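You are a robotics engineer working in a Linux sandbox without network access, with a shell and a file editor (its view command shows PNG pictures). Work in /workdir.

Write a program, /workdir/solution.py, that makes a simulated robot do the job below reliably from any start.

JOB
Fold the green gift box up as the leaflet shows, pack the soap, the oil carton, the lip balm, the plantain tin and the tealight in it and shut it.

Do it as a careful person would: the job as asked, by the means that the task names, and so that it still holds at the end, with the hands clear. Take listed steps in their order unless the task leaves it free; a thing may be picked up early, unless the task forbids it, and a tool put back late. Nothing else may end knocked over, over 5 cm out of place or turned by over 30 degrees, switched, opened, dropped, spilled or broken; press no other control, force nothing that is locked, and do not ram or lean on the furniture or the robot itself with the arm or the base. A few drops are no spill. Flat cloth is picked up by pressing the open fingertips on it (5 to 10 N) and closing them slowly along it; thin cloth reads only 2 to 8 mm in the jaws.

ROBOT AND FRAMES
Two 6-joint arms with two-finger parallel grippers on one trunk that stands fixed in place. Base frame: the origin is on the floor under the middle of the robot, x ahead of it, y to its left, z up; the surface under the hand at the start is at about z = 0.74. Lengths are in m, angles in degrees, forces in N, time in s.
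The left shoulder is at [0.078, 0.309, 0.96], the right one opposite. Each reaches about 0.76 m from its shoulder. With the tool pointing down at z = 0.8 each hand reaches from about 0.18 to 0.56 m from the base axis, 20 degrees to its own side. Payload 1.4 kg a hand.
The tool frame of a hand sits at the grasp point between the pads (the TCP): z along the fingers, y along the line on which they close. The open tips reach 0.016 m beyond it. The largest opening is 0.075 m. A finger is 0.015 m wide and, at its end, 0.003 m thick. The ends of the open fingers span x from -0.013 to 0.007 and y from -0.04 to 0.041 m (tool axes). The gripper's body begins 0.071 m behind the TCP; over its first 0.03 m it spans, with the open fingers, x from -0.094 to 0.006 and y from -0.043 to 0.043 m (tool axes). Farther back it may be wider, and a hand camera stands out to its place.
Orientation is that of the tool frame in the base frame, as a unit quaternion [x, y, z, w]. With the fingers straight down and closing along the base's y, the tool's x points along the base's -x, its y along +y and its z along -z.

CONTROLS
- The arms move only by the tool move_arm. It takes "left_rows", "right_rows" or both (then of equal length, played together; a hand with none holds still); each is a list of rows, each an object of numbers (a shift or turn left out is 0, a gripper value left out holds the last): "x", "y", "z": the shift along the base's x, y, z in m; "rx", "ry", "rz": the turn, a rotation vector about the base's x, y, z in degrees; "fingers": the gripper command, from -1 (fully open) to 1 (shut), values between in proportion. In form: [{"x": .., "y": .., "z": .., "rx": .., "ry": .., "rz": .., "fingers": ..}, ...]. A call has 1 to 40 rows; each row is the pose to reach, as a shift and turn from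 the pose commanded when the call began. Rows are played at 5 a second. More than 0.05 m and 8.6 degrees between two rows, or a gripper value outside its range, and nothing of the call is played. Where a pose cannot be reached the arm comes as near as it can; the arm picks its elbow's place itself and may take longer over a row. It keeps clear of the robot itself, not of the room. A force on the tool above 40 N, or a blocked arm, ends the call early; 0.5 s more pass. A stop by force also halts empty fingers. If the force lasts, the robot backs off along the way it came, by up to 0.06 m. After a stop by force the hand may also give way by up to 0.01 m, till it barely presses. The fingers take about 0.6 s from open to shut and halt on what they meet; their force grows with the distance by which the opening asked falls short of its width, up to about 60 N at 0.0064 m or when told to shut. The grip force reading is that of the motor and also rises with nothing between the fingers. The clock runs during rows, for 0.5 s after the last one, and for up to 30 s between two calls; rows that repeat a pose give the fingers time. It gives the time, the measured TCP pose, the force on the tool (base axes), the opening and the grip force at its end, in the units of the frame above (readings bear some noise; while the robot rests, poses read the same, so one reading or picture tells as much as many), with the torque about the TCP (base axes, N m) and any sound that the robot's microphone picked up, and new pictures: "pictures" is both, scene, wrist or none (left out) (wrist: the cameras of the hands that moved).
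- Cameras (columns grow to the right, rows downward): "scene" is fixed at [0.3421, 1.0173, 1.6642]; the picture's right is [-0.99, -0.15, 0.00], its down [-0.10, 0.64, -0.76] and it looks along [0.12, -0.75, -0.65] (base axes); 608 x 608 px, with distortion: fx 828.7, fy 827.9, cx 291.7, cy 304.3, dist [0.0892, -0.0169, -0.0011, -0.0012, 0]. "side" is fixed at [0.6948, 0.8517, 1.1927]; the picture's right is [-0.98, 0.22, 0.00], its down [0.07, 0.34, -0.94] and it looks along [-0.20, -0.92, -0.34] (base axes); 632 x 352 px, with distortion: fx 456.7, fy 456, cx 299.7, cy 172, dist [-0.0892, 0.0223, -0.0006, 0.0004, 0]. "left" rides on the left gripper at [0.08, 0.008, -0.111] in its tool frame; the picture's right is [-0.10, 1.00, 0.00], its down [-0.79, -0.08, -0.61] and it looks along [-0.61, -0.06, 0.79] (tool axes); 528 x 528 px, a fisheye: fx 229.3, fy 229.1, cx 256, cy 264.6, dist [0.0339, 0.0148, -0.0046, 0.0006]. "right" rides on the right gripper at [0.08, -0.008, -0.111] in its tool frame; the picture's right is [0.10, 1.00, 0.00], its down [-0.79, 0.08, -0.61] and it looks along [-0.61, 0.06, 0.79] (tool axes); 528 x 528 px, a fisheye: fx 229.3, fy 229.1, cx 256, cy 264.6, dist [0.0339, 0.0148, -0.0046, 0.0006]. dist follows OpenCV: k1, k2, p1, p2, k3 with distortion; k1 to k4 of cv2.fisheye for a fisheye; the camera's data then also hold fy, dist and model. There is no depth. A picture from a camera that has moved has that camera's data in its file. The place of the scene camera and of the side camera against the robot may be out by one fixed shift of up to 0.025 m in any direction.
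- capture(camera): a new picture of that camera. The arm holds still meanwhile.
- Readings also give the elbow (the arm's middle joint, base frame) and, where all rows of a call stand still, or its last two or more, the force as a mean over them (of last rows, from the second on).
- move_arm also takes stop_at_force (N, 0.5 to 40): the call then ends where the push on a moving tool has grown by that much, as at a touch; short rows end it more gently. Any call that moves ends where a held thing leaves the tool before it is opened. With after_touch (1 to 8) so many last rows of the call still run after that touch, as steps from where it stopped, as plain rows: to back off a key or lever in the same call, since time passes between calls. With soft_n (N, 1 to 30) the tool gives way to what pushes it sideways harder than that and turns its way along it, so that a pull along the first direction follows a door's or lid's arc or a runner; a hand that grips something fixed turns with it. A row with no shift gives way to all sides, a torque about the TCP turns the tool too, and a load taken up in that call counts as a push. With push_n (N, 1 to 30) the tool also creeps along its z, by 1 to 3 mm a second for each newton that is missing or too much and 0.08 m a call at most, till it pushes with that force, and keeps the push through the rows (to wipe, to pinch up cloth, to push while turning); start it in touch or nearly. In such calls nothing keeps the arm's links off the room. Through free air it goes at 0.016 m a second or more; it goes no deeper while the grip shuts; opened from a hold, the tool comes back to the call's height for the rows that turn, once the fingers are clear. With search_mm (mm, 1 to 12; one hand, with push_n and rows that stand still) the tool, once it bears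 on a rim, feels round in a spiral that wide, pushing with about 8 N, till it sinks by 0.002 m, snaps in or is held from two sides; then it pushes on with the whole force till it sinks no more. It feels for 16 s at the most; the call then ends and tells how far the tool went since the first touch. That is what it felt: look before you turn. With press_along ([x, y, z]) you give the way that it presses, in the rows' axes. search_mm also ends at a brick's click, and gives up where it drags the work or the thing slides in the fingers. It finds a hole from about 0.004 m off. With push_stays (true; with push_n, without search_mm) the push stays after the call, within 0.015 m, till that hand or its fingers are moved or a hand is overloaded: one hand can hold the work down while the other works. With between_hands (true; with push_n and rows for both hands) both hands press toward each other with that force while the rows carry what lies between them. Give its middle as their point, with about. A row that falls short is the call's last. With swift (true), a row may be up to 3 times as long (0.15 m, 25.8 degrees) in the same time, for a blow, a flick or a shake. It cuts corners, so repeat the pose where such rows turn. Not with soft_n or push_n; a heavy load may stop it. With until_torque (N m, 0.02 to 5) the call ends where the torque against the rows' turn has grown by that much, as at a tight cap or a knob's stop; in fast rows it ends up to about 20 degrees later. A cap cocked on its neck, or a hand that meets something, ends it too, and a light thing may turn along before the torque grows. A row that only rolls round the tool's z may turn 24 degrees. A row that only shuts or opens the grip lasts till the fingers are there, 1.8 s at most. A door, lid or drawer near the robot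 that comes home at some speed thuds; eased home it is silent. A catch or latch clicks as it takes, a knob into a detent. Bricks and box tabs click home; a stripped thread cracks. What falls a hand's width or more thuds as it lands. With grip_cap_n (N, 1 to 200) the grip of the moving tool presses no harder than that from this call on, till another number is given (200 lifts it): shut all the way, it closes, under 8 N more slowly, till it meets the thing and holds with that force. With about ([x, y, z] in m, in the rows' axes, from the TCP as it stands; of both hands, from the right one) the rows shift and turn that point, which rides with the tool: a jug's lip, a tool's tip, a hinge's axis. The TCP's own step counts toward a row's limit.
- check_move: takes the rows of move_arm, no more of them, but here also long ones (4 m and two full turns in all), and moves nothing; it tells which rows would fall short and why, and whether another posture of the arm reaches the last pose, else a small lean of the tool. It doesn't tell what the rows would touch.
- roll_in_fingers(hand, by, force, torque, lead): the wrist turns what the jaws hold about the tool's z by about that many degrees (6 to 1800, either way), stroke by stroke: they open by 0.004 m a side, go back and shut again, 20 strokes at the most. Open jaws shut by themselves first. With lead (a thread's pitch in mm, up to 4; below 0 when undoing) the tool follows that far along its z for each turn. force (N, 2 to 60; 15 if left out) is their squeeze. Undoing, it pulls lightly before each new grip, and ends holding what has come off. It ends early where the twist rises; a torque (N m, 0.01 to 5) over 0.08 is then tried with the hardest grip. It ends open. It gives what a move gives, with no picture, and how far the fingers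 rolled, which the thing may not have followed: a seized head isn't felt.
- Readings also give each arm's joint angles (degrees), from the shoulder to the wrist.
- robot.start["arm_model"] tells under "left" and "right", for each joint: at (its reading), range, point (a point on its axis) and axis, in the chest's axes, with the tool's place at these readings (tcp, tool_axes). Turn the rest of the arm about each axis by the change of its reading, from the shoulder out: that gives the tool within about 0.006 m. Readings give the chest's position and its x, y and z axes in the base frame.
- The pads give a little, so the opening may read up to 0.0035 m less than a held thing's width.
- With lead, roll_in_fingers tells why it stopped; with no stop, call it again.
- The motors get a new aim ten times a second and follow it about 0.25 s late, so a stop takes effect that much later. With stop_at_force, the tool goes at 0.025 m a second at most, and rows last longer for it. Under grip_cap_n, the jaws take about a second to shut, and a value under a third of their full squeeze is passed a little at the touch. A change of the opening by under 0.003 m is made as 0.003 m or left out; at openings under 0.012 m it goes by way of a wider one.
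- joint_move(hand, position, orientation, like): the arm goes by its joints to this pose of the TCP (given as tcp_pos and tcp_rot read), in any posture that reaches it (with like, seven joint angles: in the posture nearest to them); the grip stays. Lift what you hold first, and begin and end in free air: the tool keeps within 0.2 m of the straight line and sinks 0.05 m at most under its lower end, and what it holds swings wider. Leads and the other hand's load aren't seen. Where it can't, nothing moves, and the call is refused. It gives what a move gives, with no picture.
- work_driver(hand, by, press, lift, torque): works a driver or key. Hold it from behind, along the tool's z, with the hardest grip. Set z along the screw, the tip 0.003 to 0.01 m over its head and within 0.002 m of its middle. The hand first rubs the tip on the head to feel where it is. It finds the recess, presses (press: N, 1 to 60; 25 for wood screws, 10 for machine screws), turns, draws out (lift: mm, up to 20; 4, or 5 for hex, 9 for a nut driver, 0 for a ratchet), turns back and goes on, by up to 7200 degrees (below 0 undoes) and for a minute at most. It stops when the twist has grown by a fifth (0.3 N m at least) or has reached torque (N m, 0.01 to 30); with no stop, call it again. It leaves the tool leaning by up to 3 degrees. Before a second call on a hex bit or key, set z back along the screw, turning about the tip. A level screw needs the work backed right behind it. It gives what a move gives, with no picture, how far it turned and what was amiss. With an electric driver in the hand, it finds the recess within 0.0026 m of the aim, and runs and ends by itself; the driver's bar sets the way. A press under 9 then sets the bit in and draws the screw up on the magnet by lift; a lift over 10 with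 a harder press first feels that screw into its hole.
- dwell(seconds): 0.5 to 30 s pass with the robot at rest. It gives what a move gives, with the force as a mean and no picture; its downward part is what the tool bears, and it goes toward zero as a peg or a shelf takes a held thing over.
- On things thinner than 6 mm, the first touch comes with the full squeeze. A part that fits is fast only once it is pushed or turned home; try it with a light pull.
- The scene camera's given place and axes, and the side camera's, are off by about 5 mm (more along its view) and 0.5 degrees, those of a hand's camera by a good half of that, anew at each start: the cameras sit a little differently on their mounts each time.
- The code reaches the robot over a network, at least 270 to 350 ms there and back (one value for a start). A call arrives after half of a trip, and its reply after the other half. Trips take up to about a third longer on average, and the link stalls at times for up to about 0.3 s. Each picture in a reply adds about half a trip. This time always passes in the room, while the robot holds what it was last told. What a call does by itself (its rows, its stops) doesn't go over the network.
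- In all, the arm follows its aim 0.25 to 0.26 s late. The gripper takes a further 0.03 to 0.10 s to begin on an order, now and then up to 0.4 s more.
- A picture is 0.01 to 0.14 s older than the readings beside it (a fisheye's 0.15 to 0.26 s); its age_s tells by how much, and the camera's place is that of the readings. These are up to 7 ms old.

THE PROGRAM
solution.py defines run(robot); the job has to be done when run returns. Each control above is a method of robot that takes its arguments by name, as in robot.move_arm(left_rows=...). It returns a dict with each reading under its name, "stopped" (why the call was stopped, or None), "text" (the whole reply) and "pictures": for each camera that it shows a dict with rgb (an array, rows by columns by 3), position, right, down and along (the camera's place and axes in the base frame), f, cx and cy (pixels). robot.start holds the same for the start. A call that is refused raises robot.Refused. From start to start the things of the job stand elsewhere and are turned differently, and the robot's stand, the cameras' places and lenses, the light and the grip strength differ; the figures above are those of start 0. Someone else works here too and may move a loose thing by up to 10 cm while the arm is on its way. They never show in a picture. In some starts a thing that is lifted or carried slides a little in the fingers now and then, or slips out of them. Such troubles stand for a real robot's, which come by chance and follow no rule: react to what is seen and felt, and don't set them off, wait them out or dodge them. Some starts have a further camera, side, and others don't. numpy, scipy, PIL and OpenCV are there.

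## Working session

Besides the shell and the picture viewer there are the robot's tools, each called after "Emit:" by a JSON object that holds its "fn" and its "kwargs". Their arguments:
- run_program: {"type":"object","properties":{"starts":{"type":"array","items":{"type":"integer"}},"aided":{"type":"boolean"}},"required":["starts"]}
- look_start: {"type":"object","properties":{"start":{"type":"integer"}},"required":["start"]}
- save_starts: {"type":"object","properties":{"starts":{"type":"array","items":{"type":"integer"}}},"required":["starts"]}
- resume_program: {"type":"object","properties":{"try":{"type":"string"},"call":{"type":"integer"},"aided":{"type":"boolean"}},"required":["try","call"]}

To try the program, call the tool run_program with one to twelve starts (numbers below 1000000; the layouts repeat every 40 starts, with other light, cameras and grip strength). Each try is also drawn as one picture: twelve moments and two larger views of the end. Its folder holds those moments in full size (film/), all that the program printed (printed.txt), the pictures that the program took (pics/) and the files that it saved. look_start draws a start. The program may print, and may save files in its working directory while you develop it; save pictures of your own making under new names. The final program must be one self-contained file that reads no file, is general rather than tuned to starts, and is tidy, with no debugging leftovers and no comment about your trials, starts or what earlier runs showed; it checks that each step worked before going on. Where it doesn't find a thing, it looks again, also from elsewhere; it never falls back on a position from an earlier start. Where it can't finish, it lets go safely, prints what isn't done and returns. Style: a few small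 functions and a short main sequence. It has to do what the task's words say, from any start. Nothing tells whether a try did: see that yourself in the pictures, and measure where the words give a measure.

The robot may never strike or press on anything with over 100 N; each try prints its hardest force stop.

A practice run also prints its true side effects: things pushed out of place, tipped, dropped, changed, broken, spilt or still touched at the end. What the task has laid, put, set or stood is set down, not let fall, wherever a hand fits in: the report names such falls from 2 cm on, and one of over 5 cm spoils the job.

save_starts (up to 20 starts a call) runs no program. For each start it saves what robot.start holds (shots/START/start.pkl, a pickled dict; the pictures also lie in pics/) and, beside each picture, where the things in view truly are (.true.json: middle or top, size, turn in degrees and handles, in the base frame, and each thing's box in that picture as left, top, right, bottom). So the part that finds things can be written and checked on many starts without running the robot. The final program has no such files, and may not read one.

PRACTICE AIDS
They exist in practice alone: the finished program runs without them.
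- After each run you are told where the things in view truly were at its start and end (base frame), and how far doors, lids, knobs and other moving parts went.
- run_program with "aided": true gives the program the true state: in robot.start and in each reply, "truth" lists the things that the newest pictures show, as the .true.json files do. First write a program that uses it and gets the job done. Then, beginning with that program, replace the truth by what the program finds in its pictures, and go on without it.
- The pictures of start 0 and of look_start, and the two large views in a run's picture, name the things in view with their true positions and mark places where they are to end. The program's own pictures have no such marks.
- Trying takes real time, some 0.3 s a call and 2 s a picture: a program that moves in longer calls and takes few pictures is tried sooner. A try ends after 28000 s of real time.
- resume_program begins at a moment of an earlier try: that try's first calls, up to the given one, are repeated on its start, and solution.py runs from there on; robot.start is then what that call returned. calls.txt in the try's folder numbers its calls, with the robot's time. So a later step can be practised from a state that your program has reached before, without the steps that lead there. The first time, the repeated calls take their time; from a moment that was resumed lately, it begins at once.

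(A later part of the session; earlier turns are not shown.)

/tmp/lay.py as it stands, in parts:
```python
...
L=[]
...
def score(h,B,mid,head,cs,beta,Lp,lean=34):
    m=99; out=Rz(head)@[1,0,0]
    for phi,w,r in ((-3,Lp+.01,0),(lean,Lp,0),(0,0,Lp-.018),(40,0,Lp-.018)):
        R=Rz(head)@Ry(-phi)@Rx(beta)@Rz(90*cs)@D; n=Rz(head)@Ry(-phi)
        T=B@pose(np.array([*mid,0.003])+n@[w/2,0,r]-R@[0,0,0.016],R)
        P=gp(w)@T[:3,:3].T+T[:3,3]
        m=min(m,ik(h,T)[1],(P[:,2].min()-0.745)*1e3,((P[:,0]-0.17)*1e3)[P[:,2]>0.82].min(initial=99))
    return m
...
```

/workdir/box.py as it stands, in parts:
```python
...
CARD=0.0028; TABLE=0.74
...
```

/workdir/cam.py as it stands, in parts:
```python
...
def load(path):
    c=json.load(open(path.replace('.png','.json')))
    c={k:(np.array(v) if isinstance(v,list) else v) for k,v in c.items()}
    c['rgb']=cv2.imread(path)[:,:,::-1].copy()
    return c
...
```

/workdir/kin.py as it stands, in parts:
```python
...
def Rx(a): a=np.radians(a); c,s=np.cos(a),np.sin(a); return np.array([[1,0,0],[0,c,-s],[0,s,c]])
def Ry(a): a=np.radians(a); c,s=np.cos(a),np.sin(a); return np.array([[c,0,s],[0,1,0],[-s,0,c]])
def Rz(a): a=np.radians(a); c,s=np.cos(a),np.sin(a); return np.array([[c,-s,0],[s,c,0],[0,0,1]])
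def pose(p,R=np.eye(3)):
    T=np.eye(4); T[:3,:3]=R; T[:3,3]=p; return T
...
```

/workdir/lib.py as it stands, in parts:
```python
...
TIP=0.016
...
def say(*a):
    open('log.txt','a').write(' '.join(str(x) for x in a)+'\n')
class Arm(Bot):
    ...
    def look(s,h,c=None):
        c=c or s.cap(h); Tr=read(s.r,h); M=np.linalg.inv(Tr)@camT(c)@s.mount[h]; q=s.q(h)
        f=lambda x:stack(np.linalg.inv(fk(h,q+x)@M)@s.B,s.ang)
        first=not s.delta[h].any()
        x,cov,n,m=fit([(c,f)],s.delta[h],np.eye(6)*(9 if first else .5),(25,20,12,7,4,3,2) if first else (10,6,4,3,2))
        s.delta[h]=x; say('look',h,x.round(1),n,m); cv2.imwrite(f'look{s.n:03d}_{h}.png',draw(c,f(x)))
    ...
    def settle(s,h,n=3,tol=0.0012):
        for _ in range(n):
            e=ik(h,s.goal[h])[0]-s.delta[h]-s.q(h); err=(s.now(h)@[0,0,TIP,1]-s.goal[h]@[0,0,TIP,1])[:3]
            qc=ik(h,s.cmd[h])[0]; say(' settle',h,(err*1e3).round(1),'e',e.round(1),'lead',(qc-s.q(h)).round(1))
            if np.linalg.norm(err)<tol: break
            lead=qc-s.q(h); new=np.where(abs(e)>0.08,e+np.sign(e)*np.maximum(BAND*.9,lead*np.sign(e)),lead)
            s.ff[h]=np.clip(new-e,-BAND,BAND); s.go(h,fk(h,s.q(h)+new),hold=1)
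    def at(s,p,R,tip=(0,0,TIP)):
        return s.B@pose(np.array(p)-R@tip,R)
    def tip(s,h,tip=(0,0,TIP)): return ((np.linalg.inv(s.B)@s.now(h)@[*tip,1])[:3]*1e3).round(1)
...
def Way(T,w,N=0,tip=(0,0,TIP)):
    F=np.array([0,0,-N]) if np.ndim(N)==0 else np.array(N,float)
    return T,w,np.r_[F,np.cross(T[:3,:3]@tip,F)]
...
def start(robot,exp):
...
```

```bash
cd /workdir; cat box.py; cat kin.py; cat cam.py; cat finger.py; cat coll.py
```

```text
import numpy as np, cv2
from scipy.ndimage import map_coordinates
from kin import *
from cam import camT, proj, proj_c
CARD=0.0028; TABLE=0.74
def _both(half): return half+[(-u,v) for u,v in half[::-1]]
# name: parent, point on crease, crease axis, outline (mm in the flat blank)
PANELS={'floor':(None,(0,0),(1,0),_both([(101.5,66.5),(101.5,-66.5)])),
 'front':('floor',(0,66.5),(1,0),_both([(100.3,115.5),(100.3,66.5)])),
 'top':('front',(0,115.5),(1,0),_both([(97.5,122.4),(97.5,115.5)])),
 'inner':('top',(0,122.4),(1,0),_both([(37,169.5),(38,172.5),(71,172.5),(72,169.5),(94.6,169.5),(97.5,122.4)])),
 'back':('floor',(0,-66.5),(-1,0),_both([(100.3,-66.5),(100.3,-115.7)])),
 'lid':('back',(0,-115.7),(-1,0),_both([(97,-115.7),(97,-238.6)])),
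 'flap':('lid',(0,-238.6),(-1,0),_both([(90.5,-238.6),(79.8,-276)]))}
for g,n in ((1,'+'),(-1,'-')):
    m=lambda pts:[(g*u,v) for u,v in pts][::g]
    PANELS['side'+n]=('floor',(g*101.5,0),(0,-g),m([(101.5,63.2),(149.1,63.2),(149.1,-63.2),(101.5,-63.2)]))
    PANELS['fear'+n]=('side'+n,(0,63.2),(1,0),m([(103,123.3),(137.7,123.3),(147.3,103),(147.4,63.2),(103,63.2)]))
    PANELS['bear'+n]=('side'+n,(0,-63.2),(-1,0),m([(103,-63.2),(147.4,-63.2),(147.3,-97),(138,-117.1),(103,-117.1)]))
    PANELS['wing'+n]=('lid',(g*97,0),(0,-g),m([(97,-119.8),(110.6,-125.8),(120.8,-136.4),(130.4,-151.7),(136.9,-167),(136.9,-213),(97,-229)]))
NAMES=list(PANELS)
TRUE={'front wall':'front','wall top':'top','inner wall':'inner','back wall':'back','lid':'lid','lid flap':'flap'}
for s,n in (('left','+'),('right','-')): TRUE.update({s+' side':'side'+n,s+' front ear':'fear'+n,s+' back ear':'bear'+n,s+' lid wing':'wing'+n})
def panel_poses(ang):
    out={'floor':np.eye(4)}
    for n,(par,p,a,_) in PANELS.items():
        if par:
            t=ang.get(n,0.); R=Rx(t*a[0]) if a[0] else Ry(t*a[1]); c=np.array([p[0]/1e3,p[1]/1e3,CARD/2])
            out[n]=out[par]@pose(c-R@c,R)
    return out
def _samples(step=4.):
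    P,N,I=[],[],[]
    for k,(_,_,_,poly) in enumerate(PANELS.values()):
        poly=np.array(poly,float)
        for a,b in zip(poly,np.roll(poly,-1,0)):
            l=np.linalg.norm(b-a); m=int(l/step) if l>8 else 0
            for s in (np.arange(m)+.5)/max(m,1): P.append([*(a+s*(b-a))/1e3,0]); N.append([(a-b)[1]/l,(b-a)[0]/l,0]); I.append(k)
    return np.array(P),np.array(N),np.array(I)
EP,EN,EI=_samples()
def place(Ts,I,P): return np.einsum('nij,nj->ni',Ts[I,:3,:3],P)+Ts[I,:3,3]
def stack(C,ang):
    pp=panel_poses(ang); return C@np.array([pp[n] for n in NAMES])
def hidden(Ts,X,skip=None):
    """points X (camera frame) that some panel hides; panels in Ts are given in the camera frame"""
    out=np.zeros(len(X),bool)
    for k,n in enumerate(NAMES):
        Ti=np.linalg.inv(Ts[k]); o=Ti[:3,3]; d=X@Ti[:3,:3].T
        t=(CARD/2-o[2])/np.where(abs(d[:,2])<1e-9,1e-9,d[:,2]); q=(o[:2]+t[:,None]*d[:,:2])*1e3
        poly=cv2.convexHull(np.float32(PANELS[n][3]),clockwise=False)[:,0]; e=np.roll(poly,-1,0)-poly
        ins=((e[:,0]*(q[:,None,1]-poly[:,1])-e[:,1]*(q[:,None,0]-poly[:,0]))>=0).all(1)&(t>0)&(t<1)
        out|=ins if skip is None else ins&(skip!=k)
    return out
def rim(c,Ts,outline=True):
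    """model edge points on the silhouette: panel coords, panel index, pixel, outward normal"""
    X=place(Ts,EI,EP); up=Ts[EI,:3,2]; Nw=np.einsum('nij,nj->ni',Ts[EI,:3,:3],EN)
    top=((X*Nw).sum(1)*(X*up).sum(1))<0
    P=EP+top[:,None]*[0,0,CARD]; X=place(Ts,EI,P); uv=proj_c(c,X)
    tn=proj_c(c,X+np.cross(up,Nw)*1e-4)-uv; n=np.c_[tn[:,1],-tn[:,0]]; n/=np.linalg.norm(n,axis=1)[:,None]+1e-12
    side=np.cross(np.cross(up,Nw),X); side/=np.linalg.norm(side,axis=1)[:,None]
    side*=np.sign((side*(Nw+np.where(top,1,-1)[:,None]*up)).sum(1))[:,None]
    n*=np.sign(((proj_c(c,X+side*1e-4)-uv)*n).sum(1))[:,None]
    h,w=c['rgb'].shape[:2]; r=np.linalg.norm(X,axis=1)
    ok=(uv>5).all(1)&(uv[:,0]<w-5)&(uv[:,1]<h-5)&(X[:,2]>0.42*r)
    off=side*(3.5*r/c['f'])[:,None]
    ok&=~hidden(Ts,(X+off)*9)&~hidden(Ts,(X+off*.4)*9) if outline else ~hidden(Ts,X*.985,EI)
    return P[ok],EI[ok],uv[ok],n[ok]
def prep(c):
    if 'green' not in c:
        f=cv2.GaussianBlur(c['rgb'].astype(np.float32),(0,0),0.7)
        c['green']=(f[...,1]-f[...,0])/(f[...,1]+f[...,0]+20); c['value']=f.max(-1)
    return c
def edges(c,uv,n,R):
    s=np.arange(-R-2.5,R+2.6,.5); Q=uv[:,None]+s[None,:,None]*n[:,None]
    G,V=(map_coordinates(c[k],[Q[...,1],Q[...,0]],order=1) for k in ('green','value'))
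    cr=(G[:,4:-6]>0.02)&(G[:,5:-5]<=0.02)&(G[:,10:]<-0.05)&(G[:,:-10]>0.08)&(V[:,10:]>45)
    k=np.argmin(np.where(cr,abs(s[4:-6]),999),1); i=np.arange(len(k)); ok=cr[i,k]; k=k+4
    return ok,uv+(s[k]+.5*(G[i,k]-0.02)/(G[i,k]-G[i,k+1]+1e-9))[:,None]*n
def fit(views,x0,cov,radii=(20,12,7,4,3,2)):
    """views: (picture, function from the parameters to the panels' poses in its camera frame)"""
    x=x0.copy(); W=np.linalg.inv(cov); sd=np.sqrt(np.diag(cov))
    for R in radii:
        obs=[]
        for c,f in views:
            P,I,uv,n=rim(prep(c),f(x)); ok,E=edges(c,uv,n,R); obs.append((c,f,P[ok],I[ok],E[ok],n[ok],len(ok)))
        res=lambda x:np.concatenate([((proj_c(c,place(f(x),I,P))-E)*n).sum(1) for c,f,P,I,E,n,_ in obs])
        r=res(x); J=np.array([(res(x+np.eye(len(x))[k]*sd[k]*1e-3)-r)/(sd[k]*1e-3) for k in range(len(x))]).T
        dx=np.zeros(len(x)); sc=max(R/4,.5)
        for _ in range(5):
            w=1/(1+((r+J@dx)/sc)**2)/(3*sc)**2; H=J.T@(J*w[:,None])+W
            dx=-np.linalg.solve(H,J.T@(w*r)+W@(x-x0))
        x=x+dx
    r=res(x)
    return x,np.linalg.inv(H),int((abs(r)<1).sum()),sum(o[-1] for o in obs)
def draw(c,Ts,scale=1):
    im=cv2.resize(c['rgb'][:,:,::-1],None,fx=scale,fy=scale,interpolation=cv2.INTER_CUBIC)
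    for o,col in ((False,(255,0,255)),(True,(0,0,255))):
        for p in rim(c,Ts,o)[2]: cv2.circle(im,tuple(np.round(((p+.5)*scale-.5)*8).astype(int).tolist()),6,col,-1,cv2.LINE_AA,3)
    return im
import numpy as np
from scipy.spatial.transform import Rotation as Rot
SH={'left':np.array([0.06,0.3,0.96]),'right':np.array([0.06,-0.3,0.96])}
D=np.diag([-1.,1,-1])
LO=np.array([-148,-88,2,-88,2,-118.]); HI=np.array([173,118,175,88,178,118.])
def Rx(a): a=np.radians(a); c,s=np.cos(a),np.sin(a); return np.array([[1,0,0],[0,c,-s],[0,s,c]])
def Ry(a): a=np.radians(a); c,s=np.cos(a),np.sin(a); return np.array([[c,0,s],[0,1,0],[-s,0,c]])
def Rz(a): a=np.radians(a); c,s=np.cos(a),np.sin(a); return np.array([[c,-s,0],[s,c,0],[0,0,1]])
def pose(p,R=np.eye(3)):
    T=np.eye(4); T[:3,:3]=R; T[:3,3]=p; return T
def frames(h,q):
    g=1 if h=='right' else -1
    R1=Rz(g*q[0]); p2=SH[h]+R1@[0.02,0,0]
    R2=R1@Ry(q[1]); p3=p2+R2@[0,0,0.264]
    R3=R2@Ry(q[2]-90); p4=p3+R3@[0.245,0,0.06]
    R4=R3@Ry(q[3]-90); w=p4+R4@[0,0,-0.074]
    R5=R4@Rx(-g*(q[4]-90)); R6=R5@Rz(-g*q[5])@D
    return [pose(SH[h],R1),pose(p2,R2),pose(p3,R3),pose(p4,R4),pose(w,R5),pose(w+R6@[0.044,0,0.1663],R6)]
def fk(h,q): return frames(h,q)[-1]
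def ik(h,T):
    """joint angles and the margin (deg) to the nearest limit; negative if unreachable"""
    g=1 if h=='right' else -1
    R=T[:3,:3]; w=T[:3,3]-R@[0.044,0,0.1663]-SH[h]
    a=np.degrees(np.arctan2(w[1],w[0])); M=Rz(-a)@R@D
    b=np.degrees(np.arcsin(np.clip(-M[1,2],-1,1))); p=np.degrees(np.arctan2(M[0,2],M[2,2])); c=np.degrees(np.arctan2(M[1,0],M[1,1]))
    r=np.hypot(w[0],w[1])-0.02+0.074*np.sin(np.radians(p)); z=w[2]+0.074*np.cos(np.radians(p))
    L1,L2=0.264,np.hypot(0.245,0.06); d=np.hypot(r,z)
    ce=(d*d-L1*L1-L2*L2)/(2*L1*L2); e=np.arccos(np.clip(ce,-1,1))
    q2=np.degrees(np.arctan2(r,z)-np.arctan2(L2*np.sin(e),L1+L2*np.cos(e))); q3=np.degrees(e+np.arctan2(0.06,0.245))
    q=np.array([g*a,q2,q3,p+180-q2-q3,90-g*b,-g*c])
    m=min((q-LO).min(),(HI-q).min(),(L1+L2-d)*1000)
    return q,m
def q6(q7): return np.delete(np.array(q7,float),2)
if __name__=='__main__':
    import pickle
    np.set_printoptions(precision=4,suppress=True)
    for h,q,p,r in [('left',[-0.8,43.4,0,95.6,45.2,11.2,-4.5],[0.4177,0.1422,0.9],[0.002,0.773,-0.635,0.001]),('right',[41.8,51.9,0,66.2,19.4,120.2,29.3],[0.5491,0.0507,0.8661],[-0.004,0.905,0.006,0.426])]:
        print(fk(h,q6(q))[:3,3],p,ik(h,pose(p,Rot.from_quat(r).as_matrix())),q)
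def jac(h,q,tip=(0,0,0)):
    F=frames(h,q); g=1 if h=='right' else -1; p=(F[-1]@[*tip,1])[:3]
    ax=[g*F[0][:3,2],F[1][:3,1],F[2][:3,1],F[3][:3,1],-g*F[4][:3,0],-g*F[4][:3,2]]; at=[F[0],F[1],F[2],F[3],F[4],F[4]]
    return np.array([np.r_[np.cross(a,p-T[:3,3]),a] for a,T in zip(ax,at)]).T
import numpy as np, cv2, json, pickle
def load(path):
    c=json.load(open(path.replace('.png','.json')))
    c={k:(np.array(v) if isinstance(v,list) else v) for k,v in c.items()}
    c['rgb']=cv2.imread(path)[:,:,::-1].copy()
    return c
def camT(c):
    T=np.eye(4); R=np.c_[c['right'],c['down'],c['along']]
    u,_,vt=np.linalg.svd(R); T[:3,:3]=u@vt; T[:3,3]=c['position']; return T
def proj_c(c,P):
    x,y,z=P[...,0],P[...,1],P[...,2]; d=c.get('dist',np.zeros(5))
    if c.get('model')=='fisheye':
        r=np.hypot(x,y)+1e-12; t=np.arctan2(r,z); t2=t*t
        s=t*(1+t2*(d[0]+t2*(d[1]+t2*(d[2]+t2*d[3]))))/r
        a,b=x*s,y*s
    else:
        a,b=x/z,y/z; r2=a*a+b*b; k=1+r2*(d[0]+r2*(d[1]+r2*d[4]))
        a,b=a*k+2*d[2]*a*b+d[3]*(r2+2*a*a),b*k+d[2]*(r2+2*b*b)+2*d[3]*a*b
    return np.stack([c['f']*a+c['cx'],c.get('fy',c['f'])*b+c['cy']],-1)
def proj(c,P,T=None):
    T=camT(c) if T is None else T
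    return proj_c(c,(np.asarray(P)-T[:3,3])@T[:3,:3])
def rays_c(c,uv):
    uv=np.asarray(uv,float); K=np.array([[c['f'],0,c['cx']],[0,c.get('fy',c['f']),c['cy']],[0,0,1]])
    if c.get('model')=='fisheye':
        a=(uv[...,0]-c['cx'])/c['f']; b=(uv[...,1]-c['cy'])/c['fy']; r=np.hypot(a,b)+1e-12; t=r.copy(); d=c['dist']
        for _ in range(12):
            t2=t*t; t=r/(1+t2*(d[0]+t2*(d[1]+t2*(d[2]+t2*d[3]))))
        return np.stack([a/r*np.sin(t),b/r*np.sin(t),np.cos(t)],-1)
    p=cv2.undistortPoints(uv.reshape(-1,1,2),K,np.array(c['dist'],float)).reshape(uv.shape)
    v=np.concatenate([p,np.ones(p.shape[:-1]+(1,))],-1); return v/np.linalg.norm(v,axis=-1,keepdims=True)
def sample(c,P,T=None):
    uv=proj(c,P,T).astype(np.float32)
    return cv2.remap(c['rgb'],uv[...,0],uv[...,1],cv2.INTER_CUBIC)
def pinhole(c,look,up,fov=50,n=600,T=None):
    T=camT(c) if T is None else T
    z=np.asarray(look)-T[:3,3]; z/=np.linalg.norm(z); x=np.cross(z,up); x/=np.linalg.norm(x); y=np.cross(z,x)
    g=np.linspace(-1,1,n)*np.tan(np.radians(fov/2)); X,Y=np.meshgrid(g,g)
    return sample(c,T[:3,3]+z+X[...,None]*x+Y[...,None]*y,T)
import glob, os
def loadrun(d):
    L=pickle.load(open(d+'/log.pkl','rb'))
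    for name in ['left','right','scene','side']:
        fs=[f for f in sorted(glob.glob(d+f'/pics/*_{name}.png')) if not os.path.basename(f).startswith('000')]
        rs=[r for r in L if name in r['pictures']]
        for r,f in zip(rs[::-1],fs[::-1]): r['pictures'][name]['rgb']=cv2.imread(f)[:,:,::-1].copy(); r['pictures'][name]['file']=f
    return L
import numpy as np, cv2
from scipy.ndimage import map_coordinates
from scipy.spatial.transform import Rotation as Rot
from kin import pose
from cam import proj
# outline of a finger as its camera sees it (tool frame, mm; y from the pad's face)
OUT=np.array([[-36,0,-30],[-31.1,0,-22],[-27.3,0,-16],[-23.6,0,-10],[-20.3,0,-5],[-17.1,0,0],[-12.9,0,5],[-7.6,0,11],[-5,.3,15.4],[6,3.6,8],[6,5.1,0],[6,6.9,-10],[6,8.9,-16],[6,11.4,-22],[6,14.8,-30],[6,18.1,-38.]])
def outline(c,M,w,O):
    uv=np.array([proj(c,(O+[0,w*500,0])*[1,g,1]/1e3,M) for g in (1,-1)]); t=np.gradient(uv,axis=1)
    n=np.stack([-t[...,1],t[...,0]],-1)*np.array([-1,1])[:,None,None]
    return uv.reshape(-1,2),(n/np.linalg.norm(n,axis=-1,keepdims=True)).reshape(-1,2)
def mount(c,M,w,O=OUT):
    V=np.log(cv2.GaussianBlur(c['rgb'].astype(np.float32),(0,0),0.7).max(-1)+60); x=np.zeros(6); sd=np.array([3,3,3,.3,.3,.3])
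    at=lambda x:M@pose(x[:3]/1e3,Rot.from_rotvec(x[3:],degrees=True).as_matrix())
    for R in (18,12,8,5,3,2,2):
        uv,n=outline(c,at(x),w,O); s=np.arange(-R,R+.01,.1); Q=uv[:,None]+s[:,None]*n[:,None]
        g=lambda d:map_coordinates(V,(Q+d*n[:,None]).T[::-1],order=1).T
        G=g(1)-g(-1); G=G-.5*np.maximum(g(-2)-4.9,0); k=G.argmax(1); r=s[k]; ok=G.max(1)>.15
        J=np.array([((outline(c,at(x+e*.01),w,O)[0]-uv)*n).sum(1)/.01 for e in np.eye(6)]).T; dx=np.zeros(6)
        for _ in range(6):
            W=ok/(1+((r-J@dx)/max(R/5,.4))**2)/max(R/5,.4)**2
            dx=np.linalg.solve(J.T@(J*W[:,None])+np.diag(1/sd**2),J.T@(W*r)-x/sd**2)
        x=x+dx
    return at(x),x,np.where(ok,r-J@dx,np.nan)
import numpy as np
from kin import *
def capsules(h,q):
    F=frames(h,q); P=lambda k,p:(F[k]@[*p,1])[:3]
    return np.array([[P(1,(0,0,0)),P(2,(0,0,0))],[P(2,(0.03,0,0.06)),P(3,(0,0,0))],[P(3,(0,0,0)),P(4,(0,0,0))],
      [P(4,(0,0,0)),P(5,(-0.044,0,-0.10))],[P(5,(-0.044,-0.03,-0.075)),P(5,(-0.044,0.03,-0.075))],
      [P(5,(-0.04,0.04,-0.05)),P(5,(0,0.04,0.005))],[P(5,(-0.04,-0.04,-0.05)),P(5,(0,-0.04,0.005))],[P(5,(-0.03,0,-0.13)),P(5,(0.085,0,-0.115))]])
S=np.linspace(0,1,9)[:,None]
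def pts(C): return C[:,None,0]*(1-S)+C[:,None,1]*S
def gaps(ql,qr):
    a,b=pts(capsules('left',ql)),pts(capsules('right',qr))
    return np.linalg.norm(a[:,None,:,None]-b[None,:,None],axis=-1).min((2,3))
RAD=np.array([.04,.04,.045,.04,.05,.02,.02,.02])
def gap(ql,qr): return (gaps(ql,qr)-RAD[:,None]-RAD).min()
if __name__=='__main__':
    import pickle,re
    from scipy.optimize import least_squares
    D_=pickle.load(open('runs/011_start3/probe.pkl','rb')); hit=[];free=[];body=[]
    for C,ql,path,t in D_:
        m=re.search(r'\(row (\d+): ([^;)]*)',t); k=int(m.group(1))-1 if m else 40
        if m and 'other' in m.group(2) and k>0: hit.append(gaps(ql,ik('right',path[k])[0]))
        if m and 'body' in m.group(2) and k>0: body.append(path[k])
        for j in range(k-2,0,-8): free.append(gaps(ql,ik('right',path[j])[0]))
    hit,free=np.array(hit),np.array(free)
    g=lambda G,r:(G-r[:,None]-r).min((1,2))
    r=least_squares(lambda r:np.r_[g(hit,r),np.minimum(g(free,r),0)*.5,(r-RAD)*.1],RAD).x
    print(r.round(3),len(hit),np.percentile(g(hit,r),[0,10,50,90,100]).round(3),np.percentile(g(free,r),[0,1,5]).round(3))
    import collections; print(collections.Counter([tuple(int(x) for x in np.unravel_index((G-r[:,None]-r).argmin(),(8,8))) for G in hit]))
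    for T in body[:14]:
        c=capsules('right',ik('right',T)[0]); print(T[:3,3].round(2),'W',c[3,0].round(2),'cam',c[7,1].round(2),'j4',c[2,0].round(2))
```

View /workdir/start0/pics/000_scene.png

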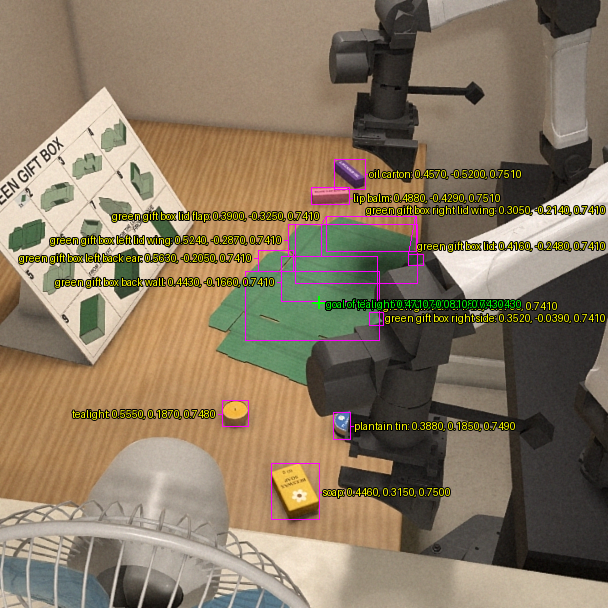

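```bash
cd /workdir; ls runs; ls v | head -80; ls runs/022_start3; cat runs/022_start3/log.txt | cut -c1-220; cat runs/022_start3/printed.txt | head -30; python3 -c "
import json
print(json.dumps(json.load(open('shots/3/pics/000_scene.true.json')))[:5000])"
```

```text
003_start3
004_start3
005_start3
006_start3
007_start3
008_start3
009_start3
010_start3
011_start3
012_start3
013_start3
014_start3
015_start3
016_start3
017_start3
018_start3
019_start3
020_start3
021_start3
022_start3
a.png
calls.txt
film
film.png
log.pkl
log.txt
look003_right.png
look011_right.png
look019_right.png
pics
printed.txt
snaps.pkl
solution.py
resumed /workdir/runs/014_start3/snaps.pkl 2
look right [ 0.4  0.6 -0.6  0.6  0.4  3. ] 188 239
 settle right [-5.6 -0.7 -3.5] e [-0.1 -0.2 -0.6 -0.1 -0.2  0.3] lead [-0.6  1.1  0.3 -0.7 -0.8 -0.4]
 settle right [-2.3 -0.6 -1.9] e [ 0.1 -0.1 -0.3  0.   0.1  0.1] lead [-0.5 -1.3 -1.1 -0.6 -0.7  0.7]
7 down r [  -1.8 -233.4    0.5] [  -1.6 -281.2   -1.8] F [-0.  0. 18.] w 47.9 g 0.0 [0.477, 0.001] 172.0 0 {}
8 grip r [  -2.2 -232.6    1. ] [  -2.1 -273.4   -0.9] F [-4. -4. 14.] w 40.8 g 6.5 [0.477, -0.001] 172.0 0 {}
9 lean r [  -3.9 -228.3    1. ] [  -3.3 -261.    21.8] F [-3. -4. 13.] w 38.8 g 0.0 [0.477, -0.001] 172.0 0 {'flap': 3}
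10 back r [  -4.3 -232.1   28.2] [  -4.4 -287.9   28.9] F [ 6.  2. -3.] w 55.8 g 0.0 [0.477, -0.001] 172.0 0 {'flap': 3}
look right [ 0.5  0.6 -0.7  0.6  0.5  2.9] 172 241
 settle right [-3.4 -1.8 -2.7] e [ 0.1 -0.4  0.  -0.5 -0.1  0.4] lead [-0.3  0.9  0.9 -1.1 -0.6 -0.3]
 settle right [-0.6  0.9 -2.1] e [-0.2 -0.3 -0.2  0.4 -0.2  0.2] lead [ 0.2 -1.4  0.7 -0.7 -0.8  0.8]
15 down r [  -2.  -235.4    0.7] [  -2.3 -282.9   -1.7] F [ 2.  2. 19.] w 47.6 g 0.1 [0.477, -0.001] 172.0 0 {'flap': 3}
16 grip r [  -2.2 -234.5    1.5] [  -2.3 -272.9   -0.2] F [-6. -4. 11.] w 38.4 g 7.0 [0.476, -0.004] 172.0 0 {'flap': 4}
17 lean r [  -4.  -230.     1.4] [  -3.7 -262.    21.5] F [-3. -6. 14.] w 37.7 g 3.3 [0.476, -0.004] 172.0 0 {'flap': 38}
18 back r [  -3.5 -233.7   28.1] [  -3.8 -287.4   28.8] F [ 7.  2. -2.] w 53.7 g 0.1 [0.476, -0.005] 172.0 0 {'flap': 13}
look right [ 0.3  0.8 -0.8  0.5  0.3  2.8] 170 236
 settle right [-4.8 -2.1 -2.1] e [ 0.3 -0.2 -0.3 -0.5  0.3  0.5] lead [-0.1  1.1  0.6 -1.2 -0.2 -0.2]
21 down r [   2.2 -231.7    4.5] [   2.3 -280.3    4.4] F [-2. -2. -3.] w 48.6 g 0.0 [0.476, -0.005] 172.0 0 {'flap': 13}
22 wedge38 r [  -3.9 -263.8   12. ] [  -3.9 -275.    12. ] F [-0. -0. -4.] w 11.2 g 0.0 [0.475, 0.003] 172.0 0 {'flap': 13}
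23 wedge64 r [  -6.5 -251.7   22.7] [  -6.4 -258.2   22.8] F [-1. -2. -5.] w 6.5 g 0.1 [0.475, 0.003] 172.0 0 {'flap': 13}
24 wedge90 r [  -6.1 -238.7   26.9] [  -6.1 -240.4   26.9] F [-6. -3.  0.] w 1.7 g 0.0 [0.475, 0.003] 172.0 0 {'flap': 13}
25 over r [  -1.  -213.5   21.5] [  -1.  -213.5   21.5] F [-9. -6.  2.] w 0.0 g 41.7 [0.475, 0.003] 172.0 0 {'flap': 13}
26 up r [   2.6 -230.4   71. ] [   2.6 -246.4   71. ] F [-2.  0. -3.] w 16.0 g 0.0 [0.475, 0.003] 172.0 0 {'flap': 13}
{"time_s": 0.0, "things": [{"name": "green gift box", "centre": [0.477, 0.001, 0.741], "size": [0.203, 0.133, 0.003], "yaw": 172.0, "tilt": 0, "foot_top_z": [0.74, 0.743], "box": [233, 292, 364, 358]}, {"name": "soap", "centre": [0.408, 0.374, 0.75], "size": [0.044, 0.07, 0.021], "yaw": 77.0, "tilt": 0, "foot_top_z": [0.74, 0.761], "box": [339, 505, 402, 558]}, {"name": "green gift box inside", "top": [0.477, -0.001, 0.743], "size": [0.176, 0.096], "yaw": 172.0}, {"name": "oil carton", "centre": [0.396, -0.38, 0.751], "size": [0.023, 0.084, 0.022], "yaw": -65.0, "tilt": 0, "foot_top_z": [0.74, 0.762], "box": [313, 183, 354, 206]}, {"name": "lip balm", "centre": [0.394, -0.317, 0.751], "size": [0.023, 0.074, 0.022], "yaw": -94.0, "tilt": 0, "foot_top_z": [0.74, 0.762], "box": [318, 203, 355, 219]}, {"name": "plantain tin", "centre": [0.339, 0.295, 0.749], "size": [0.04, 0.04, 0.019], "yaw": -113.0, "tilt": 0, "foot_top_z": [0.74, 0.759], "box": [401, 456, 433, 490]}, {"name": "tealight", "centre": [0.486, 0.3, 0.748], "size": [0.038, 0.038, 0.017], "yaw": -102.0, "tilt": 0, "foot_top_z": [0.74, 0.757], "box": [289, 462, 318, 494]}, {"name": "green gift box right back ear", "centre": [0.34, -0.071, 0.741], "handles": [[0.341, -0.092, 0.741]], "moves": "turns", "axis": [-0.99, 0.14, 0.0], "pivot":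 [0.343, -0.043, 0.741], "now": 0.0, "shut_open": [90.0, 0.0], "box": [366, 281, 392, 304]}, {"name": "green gift box right lid wing", "centre": [0.337, -0.161, 0.741], "handles": [[0.321, -0.17, 0.741]], "moves": "turns", "axis": [0.14, 0.99, 0.0], "pivot": [0.356, -0.161, 0.741], "now": 0.0, "shut_open": [90.0, 0.0], "box": [363, 244, 386, 281]}, {"name": "green gift box right side", "centre": [0.353, 0.019, 0.741], "moves": "turns", "axis": [0.14, 0.99, 0.0], "pivot": [0.377, 0.015, 0.741], "now": 0.0, "shut_open": [90.0, 0.0], "box": [361, 303, 393, 360]}, {"name": "green gift box back wall", "centre": [0.464, -0.089, 0.741], "moves": "turns", "axis": [-0.99, 0.14, 0.0], "pivot": [0.468, -0.065, 0.741], "now": -0.0, "shut_open": [90.0, 0.0], "box": [248, 274, 365, 301]}, {"name": "green gift box right front ear", "centre": [0.366, 0.11, 0.741], "handles": [[0.374, 0.132, 0.741]], "moves": "turns", "axis": [0.99, -0.14, 0.0], "pivot": [0.361, 0.082, 0.741], "now": -0.0, "shut_open": [90.0, 0.0], "box": [362, 355, 392, 388]}, {"name": "green gift box lid", "centre": [0.452, -0.175, 0.741], "moves": "turns", "axis": [-0.99, 0.14, 0.0], "pivot": [0.461, -0.114, 0.741], "now": -0.0, "shut_open": [90.0, 0.0], "box": [254, 235, 365, 283]}, {"name": "green gift box lid flap", "centre": [0.44, -0.255, 0.741], "handles": [[0.438, -0.268, 0.741]], "moves": "turns", "axis": [-0.99, 0.14, 0.0], "pivot": [0.443, -0.235, 0.741], "now": 0.0, "shut_open": [90.0, 0.0], "box": [268, 223, 362, 242]}, {"name": "green gift box front wall", "centre": [0.491, 0.091, 0.741], "moves": "turns", "axis": [0.99, -0.14, 0.0], "pivot": [0.487, 0.067, 0.741], "now": -0.0, "shut_open": [90.0, 0.0], "box": [226, 346, 362, 382]}, {"name": "green gift box wall top", "centre": [0.495, 0.119, 0.741], "moves":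 "turns", "axis": [0.99, -0.14, 0.0], "pivot": [0.494, 0.115, 0.741], "now": -0.0, "shut_open": [90.0, 0.0], "box": [229, 369, 359, 384]}]}
```

```bash
cd /workdir; cat /tmp/lay.py | head -60; python3 -c "
import json,glob
for s in range(40):
    T={}
    for f in glob.glob(f'shots/{s}/pics/*.true.json'):
        for t in json.load(open(f))['things']: T[t['name']]=t
    b=T['green gift box']; print(s,b['centre'][:2],(b['yaw'])%360-180,*[(n[:3],T[n]['centre'][:2]) for n in ('soap','oil carton','lip balm','plantain tin','tealight') if n in T])
" | tr -d "'(),"
```

```text
import sys; sys.path.insert(0,'/workdir')
import json
from kin import *
L=[]
for s in range(40):
    T={}
    for c in ('scene','left','right','side'):
        try:
            for t in json.load(open(f'/workdir/shots/{s}/pics/000_{c}.true.json'))['things']: T[t['name']]=t
        except FileNotFoundError: pass
    L.append(T)
def gp(w): return np.array([[x,g*(w*500+t),z] for g in (1,-1) for x,t,z in ((6,26,-55),(-88,26,-55))]+[[x,y,-71] for x in (-94,6) for y in (-43,43)]+[[95,0,-100]])/1e3
def score(h,B,mid,head,cs,beta,Lp,lean=34):
    m=99; out=Rz(head)@[1,0,0]
    for phi,w,r in ((-3,Lp+.01,0),(lean,Lp,0),(0,0,Lp-.018),(40,0,Lp-.018)):
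        R=Rz(head)@Ry(-phi)@Rx(beta)@Rz(90*cs)@D; n=Rz(head)@Ry(-phi)
        T=B@pose(np.array([*mid,0.003])+n@[w/2,0,r]-R@[0,0,0.016],R)
        P=gp(w)@T[:3,:3].T+T[:3,3]
        m=min(m,ik(h,T)[1],(P[:,2].min()-0.745)*1e3,((P[:,0]-0.17)*1e3)[P[:,2]>0.82].min(initial=99))
    return m
def best(B,mid,head,Lp,span=0.04):
    t=Rz(head)@[0,1,0]
    return max((round(score(h,B,np.array(mid)+t[:2]*o,head,cs,b,Lp)),-abs(b),h[0],cs,b,o) for h in ('left','right') for cs in (1,-1) for b in range(-40,41,10) for o in (-span,0,span))
if __name__=='__main__':
  for s,T in enumerate(L):
    b=T['green gift box']; B=pose([*b['centre'][:2],.74],Rz(b['yaw']-180))
    f=lambda r:'%4d %s%+d b%3d'%(r[0],r[2],r[3],r[4])
    print('%2d'%s,b['centre'][:2],round((b['yaw'])%360-180),'near',f(best(B,(-.1015,0),180,.0476)),'far',f(best(B,(.1015,0),0,.0476)),'flap',f(best(B,(0,-.2386),-90,.0374,.06)),'nw',f(best(B,(-.097,-.19),180,.04,.01)),'fw',f(best(B,(.097,-.19),0,.04,.01)))
0 [0.472 -0.079] -18.0 soa [0.446 0.315] oil [0.457 -0.52] lip [0.488 -0.429] pla [0.388 0.185] tea [0.555 0.187]
1 [0.49 -0.077] -7.0 soa [0.436 0.279] oil [0.465 -0.492] lip [0.499 -0.42] pla [0.418 0.171] tea [0.493 0.168]
2 [0.429 -0.002] 6.0 soa [0.37 0.366] oil [0.334 -0.406] lip [0.35 -0.32] pla [0.349 0.293] tea [0.449 0.277]
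3 [0.477 0.001] -8.0 soa [0.408 0.374] oil [0.396 -0.38] lip [0.394 -0.317] pla [0.339 0.295] tea [0.486 0.3]
4 [0.455 0.0] -14.0 soa [0.391 0.382] oil [0.408 -0.37] lip [0.438 -0.308] pla [0.359 0.267] tea [0.485 0.291]
5 [0.418 -0.017] -13.0 soa [0.386 0.377] oil [0.408 -0.447] lip [0.439 -0.367] pla [0.397 0.253] tea [0.464 0.23]
6 [0.405 0.042] -9.0 soa [0.371 0.435] oil [0.368 -0.358] lip [0.361 -0.274] pla [0.292 0.322] tea [0.414 0.338]
7 [0.479 0.014] 10.0 soa [0.468 0.383] oil [0.457 -0.386] lip [0.444 -0.307] pla [0.395 0.296] tea [0.517 0.297]
8 [0.491 0.003] -11.0 soa [0.472 0.403] oil [0.446 -0.393] lip [0.477 -0.327] pla [0.432 0.312] tea [0.555 0.327]
9 [0.495 0.099] -1.0 soa [0.488 0.404] oil [0.49 -0.421] lip [0.514 -0.318] pla [0.484 0.324] tea [0.589 0.324]
10 [0.368 0.068] 24.0 soa [0.343 0.476] oil [0.346 -0.355] lip [0.351 -0.254] pla [0.317 0.368] tea [0.41 0.324]
11 [0.426 0.08] -9.0 soa [0.396 0.386] oil [0.41 -0.359] lip [0.461 -0.276] pla [0.393 0.307] tea [0.493 0.299]
12 [0.411 -0.019] 5.0 soa [0.411 0.362] oil [0.389 -0.405] lip [0.407 -0.324] pla [0.387 0.243] tea [0.517 0.263]
13 [0.447 -0.054] 17.0 soa [0.451 0.315] oil [0.43 -0.443] lip [0.403 -0.38] pla [0.338 0.219] tea [0.499 0.242]
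14 [0.489 -0.061] -3.0 soa [0.442 0.325] oil [0.482 -0.462] lip [0.491 -0.41] pla [0.412 0.217] tea [0.501 0.171]
15 [0.524 0.043] -13.0 soa [0.502 0.336] oil [0.504 -0.427] lip [0.555 -0.339] pla [0.45 0.24] tea [0.606 0.264]
16 [0.435 0.009] -7.0 soa [0.407 0.386] oil [0.387 -0.392] lip [0.388 -0.307] pla [0.336 0.303] tea [0.489 0.297]
17 [0.38 -0.008] 3.0 soa [0.382 0.375] oil [0.304 -0.481] lip [0.398 -0.369] pla [0.309 0.232] tea [0.422 0.267]
18 [0.461 0.069] 7.0 soa [0.409 0.405] oil [0.47 -0.363] lip [0.477 -0.297] pla [0.41 0.296] tea [0.532 0.302]
19 [0.448 0.008] -6.0 soa [0.419 0.361] oil [0.391 -0.406] lip [0.388 -0.326] pla [0.344 0.28] tea [0.504 0.292]
20 [0.339 -0.024] 16.0 soa [0.305 0.312] oil [0.31 -0.473] lip [0.294 -0.369] pla [0.295 0.231] tea [0.392 0.223]
21 [0.422 0.098] 15.0 soa [0.408 0.403] oil [0.428 -0.405] lip [0.436 -0.313] pla [0.338 0.32] tea [0.495 0.327]
22 [0.469 -0.05] 0.0 soa [0.467 0.307] oil [0.472 -0.504] lip [0.469 -0.416] pla [0.44 0.172] tea [0.538 0.192]
23 [0.318 0.046] 22.0 soa [0.326 0.35] oil [0.308 -0.407] lip [0.296 -0.325] pla [0.243 0.257] tea [0.402 0.271]
24 [0.398 -0.106] -24.0 soa [0.339 0.307] oil [0.38 -0.518] lip [0.389 -0.411] pla [0.345 0.199] tea [0.458 0.235]
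25 [0.42 0.094] -25.0 soa [0.384 0.466] oil [0.389 -0.366] lip [0.452 -0.229] pla [0.377 0.353] tea [0.504 0.345]
26 [0.463 0.074] -1.0 soa [0.46 0.391] oil [0.434 -0.421] lip [0.464 -0.292] pla [0.424 0.321] tea [0.548 0.331]
27 [0.434 -0.01] -4.0 soa [0.407 0.303] oil [0.403 -0.486] lip [0.397 -0.396] pla [0.418 0.216] tea [0.513 0.227]
28 [0.413 -0.029] -6.0 soa [0.339 0.358] oil [0.376 -0.43] lip [0.392 -0.36] pla [0.314 0.284] tea [0.443 0.277]
29 [0.331 0.074] -2.0 soa [0.33 0.386] oil [0.3 -0.388] lip [0.316 -0.319] pla [0.244 0.282] tea [0.395 0.325]
30 [0.381 0.021] -6.0 soa [0.387 0.396] oil [0.372 -0.371] lip [0.363 -0.308] pla [0.368 0.312] tea [0.44 0.316]
31 [0.424 0.103] -7.0 soa [0.422 0.395] oil [0.407 -0.4] lip [0.405 -0.294] pla [0.359 0.321] tea [0.475 0.322]
32 [0.47 -0.08] 20.0 soa [0.492 0.285] oil [0.451 -0.507] lip [0.447 -0.418] pla [0.402 0.221] tea [0.498 0.179]
33 [0.431 0.047] 1.0 soa [0.394 0.406] oil [0.39 -0.39] lip [0.453 -0.294] pla [0.416 0.277] tea [0.496 0.328]
34 [0.405 0.019] -13.0 soa [0.338 0.381] oil [0.383 -0.374] lip [0.336 -0.292] pla [0.372 0.285] tea [0.435 0.294]
35 [0.476 0.052] -1.0 soa [0.461 0.384] oil [0.441 -0.407] lip [0.486 -0.323] pla [0.414 0.306] tea [0.534 0.294]
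36 [0.394 -0.103] -20.0 soa [0.365 0.305] oil [0.372 -0.458] lip [0.388 -0.408] pla [0.292 0.226] tea [0.415 0.19]
37 [0.451 -0.033] -12.0 soa [0.406 0.352] oil [0.413 -0.449] lip [0.403 -0.367] pla [0.377 0.226] tea [0.514 0.26]
38 [0.477 0.066] 6.0 soa [0.487 0.388] oil [0.479 -0.407] lip [0.478 -0.299] pla [0.427 0.291] tea [0.563 0.289]
39 [0.367 0.033] 3.0 soa [0.366 0.426] oil [0.37 -0.418] lip [0.334 -0.302] pla [0.323 0.286] tea [0.444 0.269]
```

```bash
cd /workdir; python3 /tmp/lay.py | sed -n '25,26p;37p'; cat > ops.py <<'EOF'
from lib import *
def frame(head,cs,beta,phi):
    """tool rotation: closing line across a crease whose outward heading is head; leaning inward by phi"""
    return Rz(head)@Ry(-phi)@Rx(beta)@Rz(90*cs)@D
def anchored(b,p,head,cs,beta,phi,w,N=0,z=CARD,wcmd=None):
    R=frame(head,cs,beta,phi); n=Rz(head)@Ry(-phi)@[1,0,0]; tip=R.T@(-n*(w/2+0.0012))+[-0.002,0,TIP]
    return Way(b.at([*p,z],R,tip),w if wcmd is None else wcmd,N,tip)
def tips(b,h):
    w=b.r[h+'_width']; return [b.tip(h,(-0.002,g*w/2,TIP)) for g in (1,-1)]
def tell(b,h,tag):
    A,C=tips(b,h); say(b.n,tag,h[0],A,C,'F',np.round(b.r[h+'_ft_force']),'w %.1f'%(b.r[h+'_width']*1e3),'g',b.r[h+'_gripper_force'],b.box['centre'],b.box['yaw'],b.box['tilt'],' '.join('%s=%d'%(k,round(v)) for k,v in b.ang.items() if abs(v)>0.7))
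def crop(b,h,name):
    cv2.imwrite(name+'.png',b.r['pictures'][h]['rgb'][:,:,::-1])
def see(b,h): b.look(h,b.r['pictures'][h])
def lift(b,h,mid,head,L,th0,cs,beta,N=13,H=2,lean=34,look=True):
    out=Rz(head)@[1,0,0]; mid=np.array(mid,float)
    def A(d,phi,w,N=0,z=CARD,H=0,wcmd=None):
        return anchored(b,mid-out[:2]*(d+0.0012),head,cs,beta,phi,w,N*np.array([0,0,-1.])-H*b.B[:3,:3]@out,z,wcmd)
    run=L*np.cos(np.radians(th0)); d=0.005; w=d+run+0.006; up=L*np.sin(np.radians(th0))
    if look: b.run(h,A(d,-3,w,z=0.03+up),hold=2,pic='wrist',grip_cap_n=200); see(b,h)
    b.run(h,A(d,-3,w,z=0.010),step=0.008,hold=0); b.settle(h,2)
    b.run(h,A(d,-3,w),A(d,-3,w,2),A(d,-3,w,4),A(d,-3,w,7),A(d,-3,w,10),A(d,-3,w,N),step=0.004,hold=0); tell(b,h,'down')
    t=np.array(tips(b,h))/1e3-[*mid,0]; d=-(t@out).min(); mid+=(t.mean(0)-out*(t.mean(0)@out))[:2]
    w1=d+run-0.003
    b.run(h,*[A(d,-3,x,N,H=H) for x in np.linspace(w,w1,5)[1:]],hold=1); tell(b,h,'grip'); w=w1
    for _ in range(2):
        if b.r[h+'_gripper_force']>8: break
        w-=0.0031; b.run(h,A(d,-3,w,N,H=H),hold=2); tell(b,h,'more')
    b.run(h,*[A(d,phi,w,N,H=H) for phi in (-2,-1,0,1.5,3,5,7,9,*range(12,lean,3),lean)],hold=0); tell(b,h,'lean')
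    b.run(h,A(d,lean,w+.012,3),A(d,lean,w+.016,3),A(d+.002,lean*.7,w+.016,0,z=0.012),A(d+.004,0,w+.016,z=0.03+up),hold=1); tell(b,h,'back')
def crease(b,h,mid,head,L,th0,cs,beta,top=128):
    out=Rz(head)@[1,0,0]; mid=np.array(mid,float)
    def A(x,z,w,phi=0,N=0,wcmd=None): return anchored(b,mid+out[:2]*(x-0.0012),head,cs,beta,phi,w,N,z,wcmd)
    t=np.radians(th0); depth=min(0.018,L*np.sin(t)-0.005); z=L*np.sin(t)+0.0014-depth
    x0=(z-0.0035)/np.tan(t)-0.004; w=L*np.cos(t)+0.006-x0
    b.run(h,A(x0,0.025+z,w),hold=2,pic='wrist'); see(b,h)
    b.run(h,A(x0,z+.001,w),step=0.008,hold=0); b.settle(h,1); tell(b,h,'down')
    for ths in np.array_split(np.linspace(th0,90,13),4):
        ways=[]
        for t in np.radians(ths):
            w=depth/np.tan(t)+CARD/np.sin(t)-0.001; ways+=[A(L*np.cos(t)+0.0014*np.sin(t)-w,L*np.sin(t)+0.0014-depth,w,N=2)]*2
        b.run(h,*ways,hold=0); tell(b,h,'wedge%d'%ths[-1])
    r=L-depth; P=lambda phi,w,r=r,wcmd=None:A(-r*np.sin(np.radians(phi))-w/2*np.cos(np.radians(phi)),0.0014+r*np.cos(np.radians(phi))-w/2*np.sin(np.radians(phi)),w,phi,0,wcmd)
    b.run(h,*[P(phi,CARD,wcmd=0) for phi in np.linspace(0,top-90,9)],hold=1); tell(b,h,'over')
    b.run(h,*[P(phi,CARD,wcmd=0) for phi in np.linspace(top-90,0,7)],P(0,0.016),P(0,0.016,L+0.03),hold=1,pic='wrist'); tell(b,h,'up')
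EOF
cat > solution.py <<'EOF'
import sys; sys.path.insert(0,'/workdir')
from ops import *
def run(robot): start(robot,exp)
def exp(b):
    h='right'
    b.run(h,anchored(b,(-0.09,0),180,-1,-20,0,0.075,z=0.12),hold=2,pic='wrist'); see(b,h)
    for k in range(3):
        if b.ang['side-']<28: lift(b,h,(-0.1015,0),180,0.0476,b.ang['side-'],-1,-20,lean=42)
    if b.ang['side-']>20: crease(b,h,(-0.1015,0),180,0.0476,b.ang['side-'],-1,-20,128)
EOF
cat > /tmp/t.py <<'EOF'
import sys; sys.path.insert(0,'/tmp')
from lay import *
b=L[25]['green gift box']; B=pose([*b['centre'][:2],.74],Rz(b['yaw']-180))
for mid,head in (((-.1015,0),180),((.1015,0),0),((-.097,-.19),180),((.097,-.19),0),((0,-.2386),-90)):
  for cs in (1,-1): print(mid,cs,[round(score('right',B,mid,head,cs,be,.0476,42)) for be in range(-40,41,10)])
EOF
python3 /tmp/t.py
```

```text
24 [0.398, -0.106] -24 near   37 r-1 b-20 far   41 r+1 b 10 flap   40 r+1 b 10 nw   10 r-1 b 20 fw   29 r+1 b-10
25 [0.42, 0.094] -25 near   37 r-1 b-20 far   32 r+1 b 30 flap   32 l+1 b 20 nw   32 r-1 b-20 fw   41 r+1 b 10
36 [0.394, -0.103] -20 near   35 r-1 b-20 far   40 r+1 b 10 flap   41 r+1 b 10 nw   12 r-1 b 20 fw   29 r+1 b-10
(-0.1015, 0) 1 [-57, -59, -58, -59, -60, -60, -73, -110, -144]
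(-0.1015, 0) -1 [18, 24, 19, -27, -70, -109, -144, -175, -201]
(0.1015, 0) 1 [-235, -204, -170, -134, -96, -57, -18, 20, 18]
(0.1015, 0) -1 [-173, -136, -98, -59, -43, -34, -31, -31, -33]
(-0.097, -0.19) 1 [-53, -54, -55, -56, -57, -58, -59, -60, -61]
(-0.097, -0.19) -1 [10, 18, 26, 3, 10, 10, -4, -23, -34]
(0.097, -0.19) 1 [-63, -33, -7, 19, 33, 32, 29, 24, 18]
(0.097, -0.19) -1 [-53, -60, -54, -43, -32, -23, -15, -13, -21]
(0, -0.2386) 1 [-35, -24, -16, -9, -3, 2, 7, 12, 16]
(0, -0.2386) -1 [-27, -19, -12, -5, 2, 8, 8, -6, -21]
```

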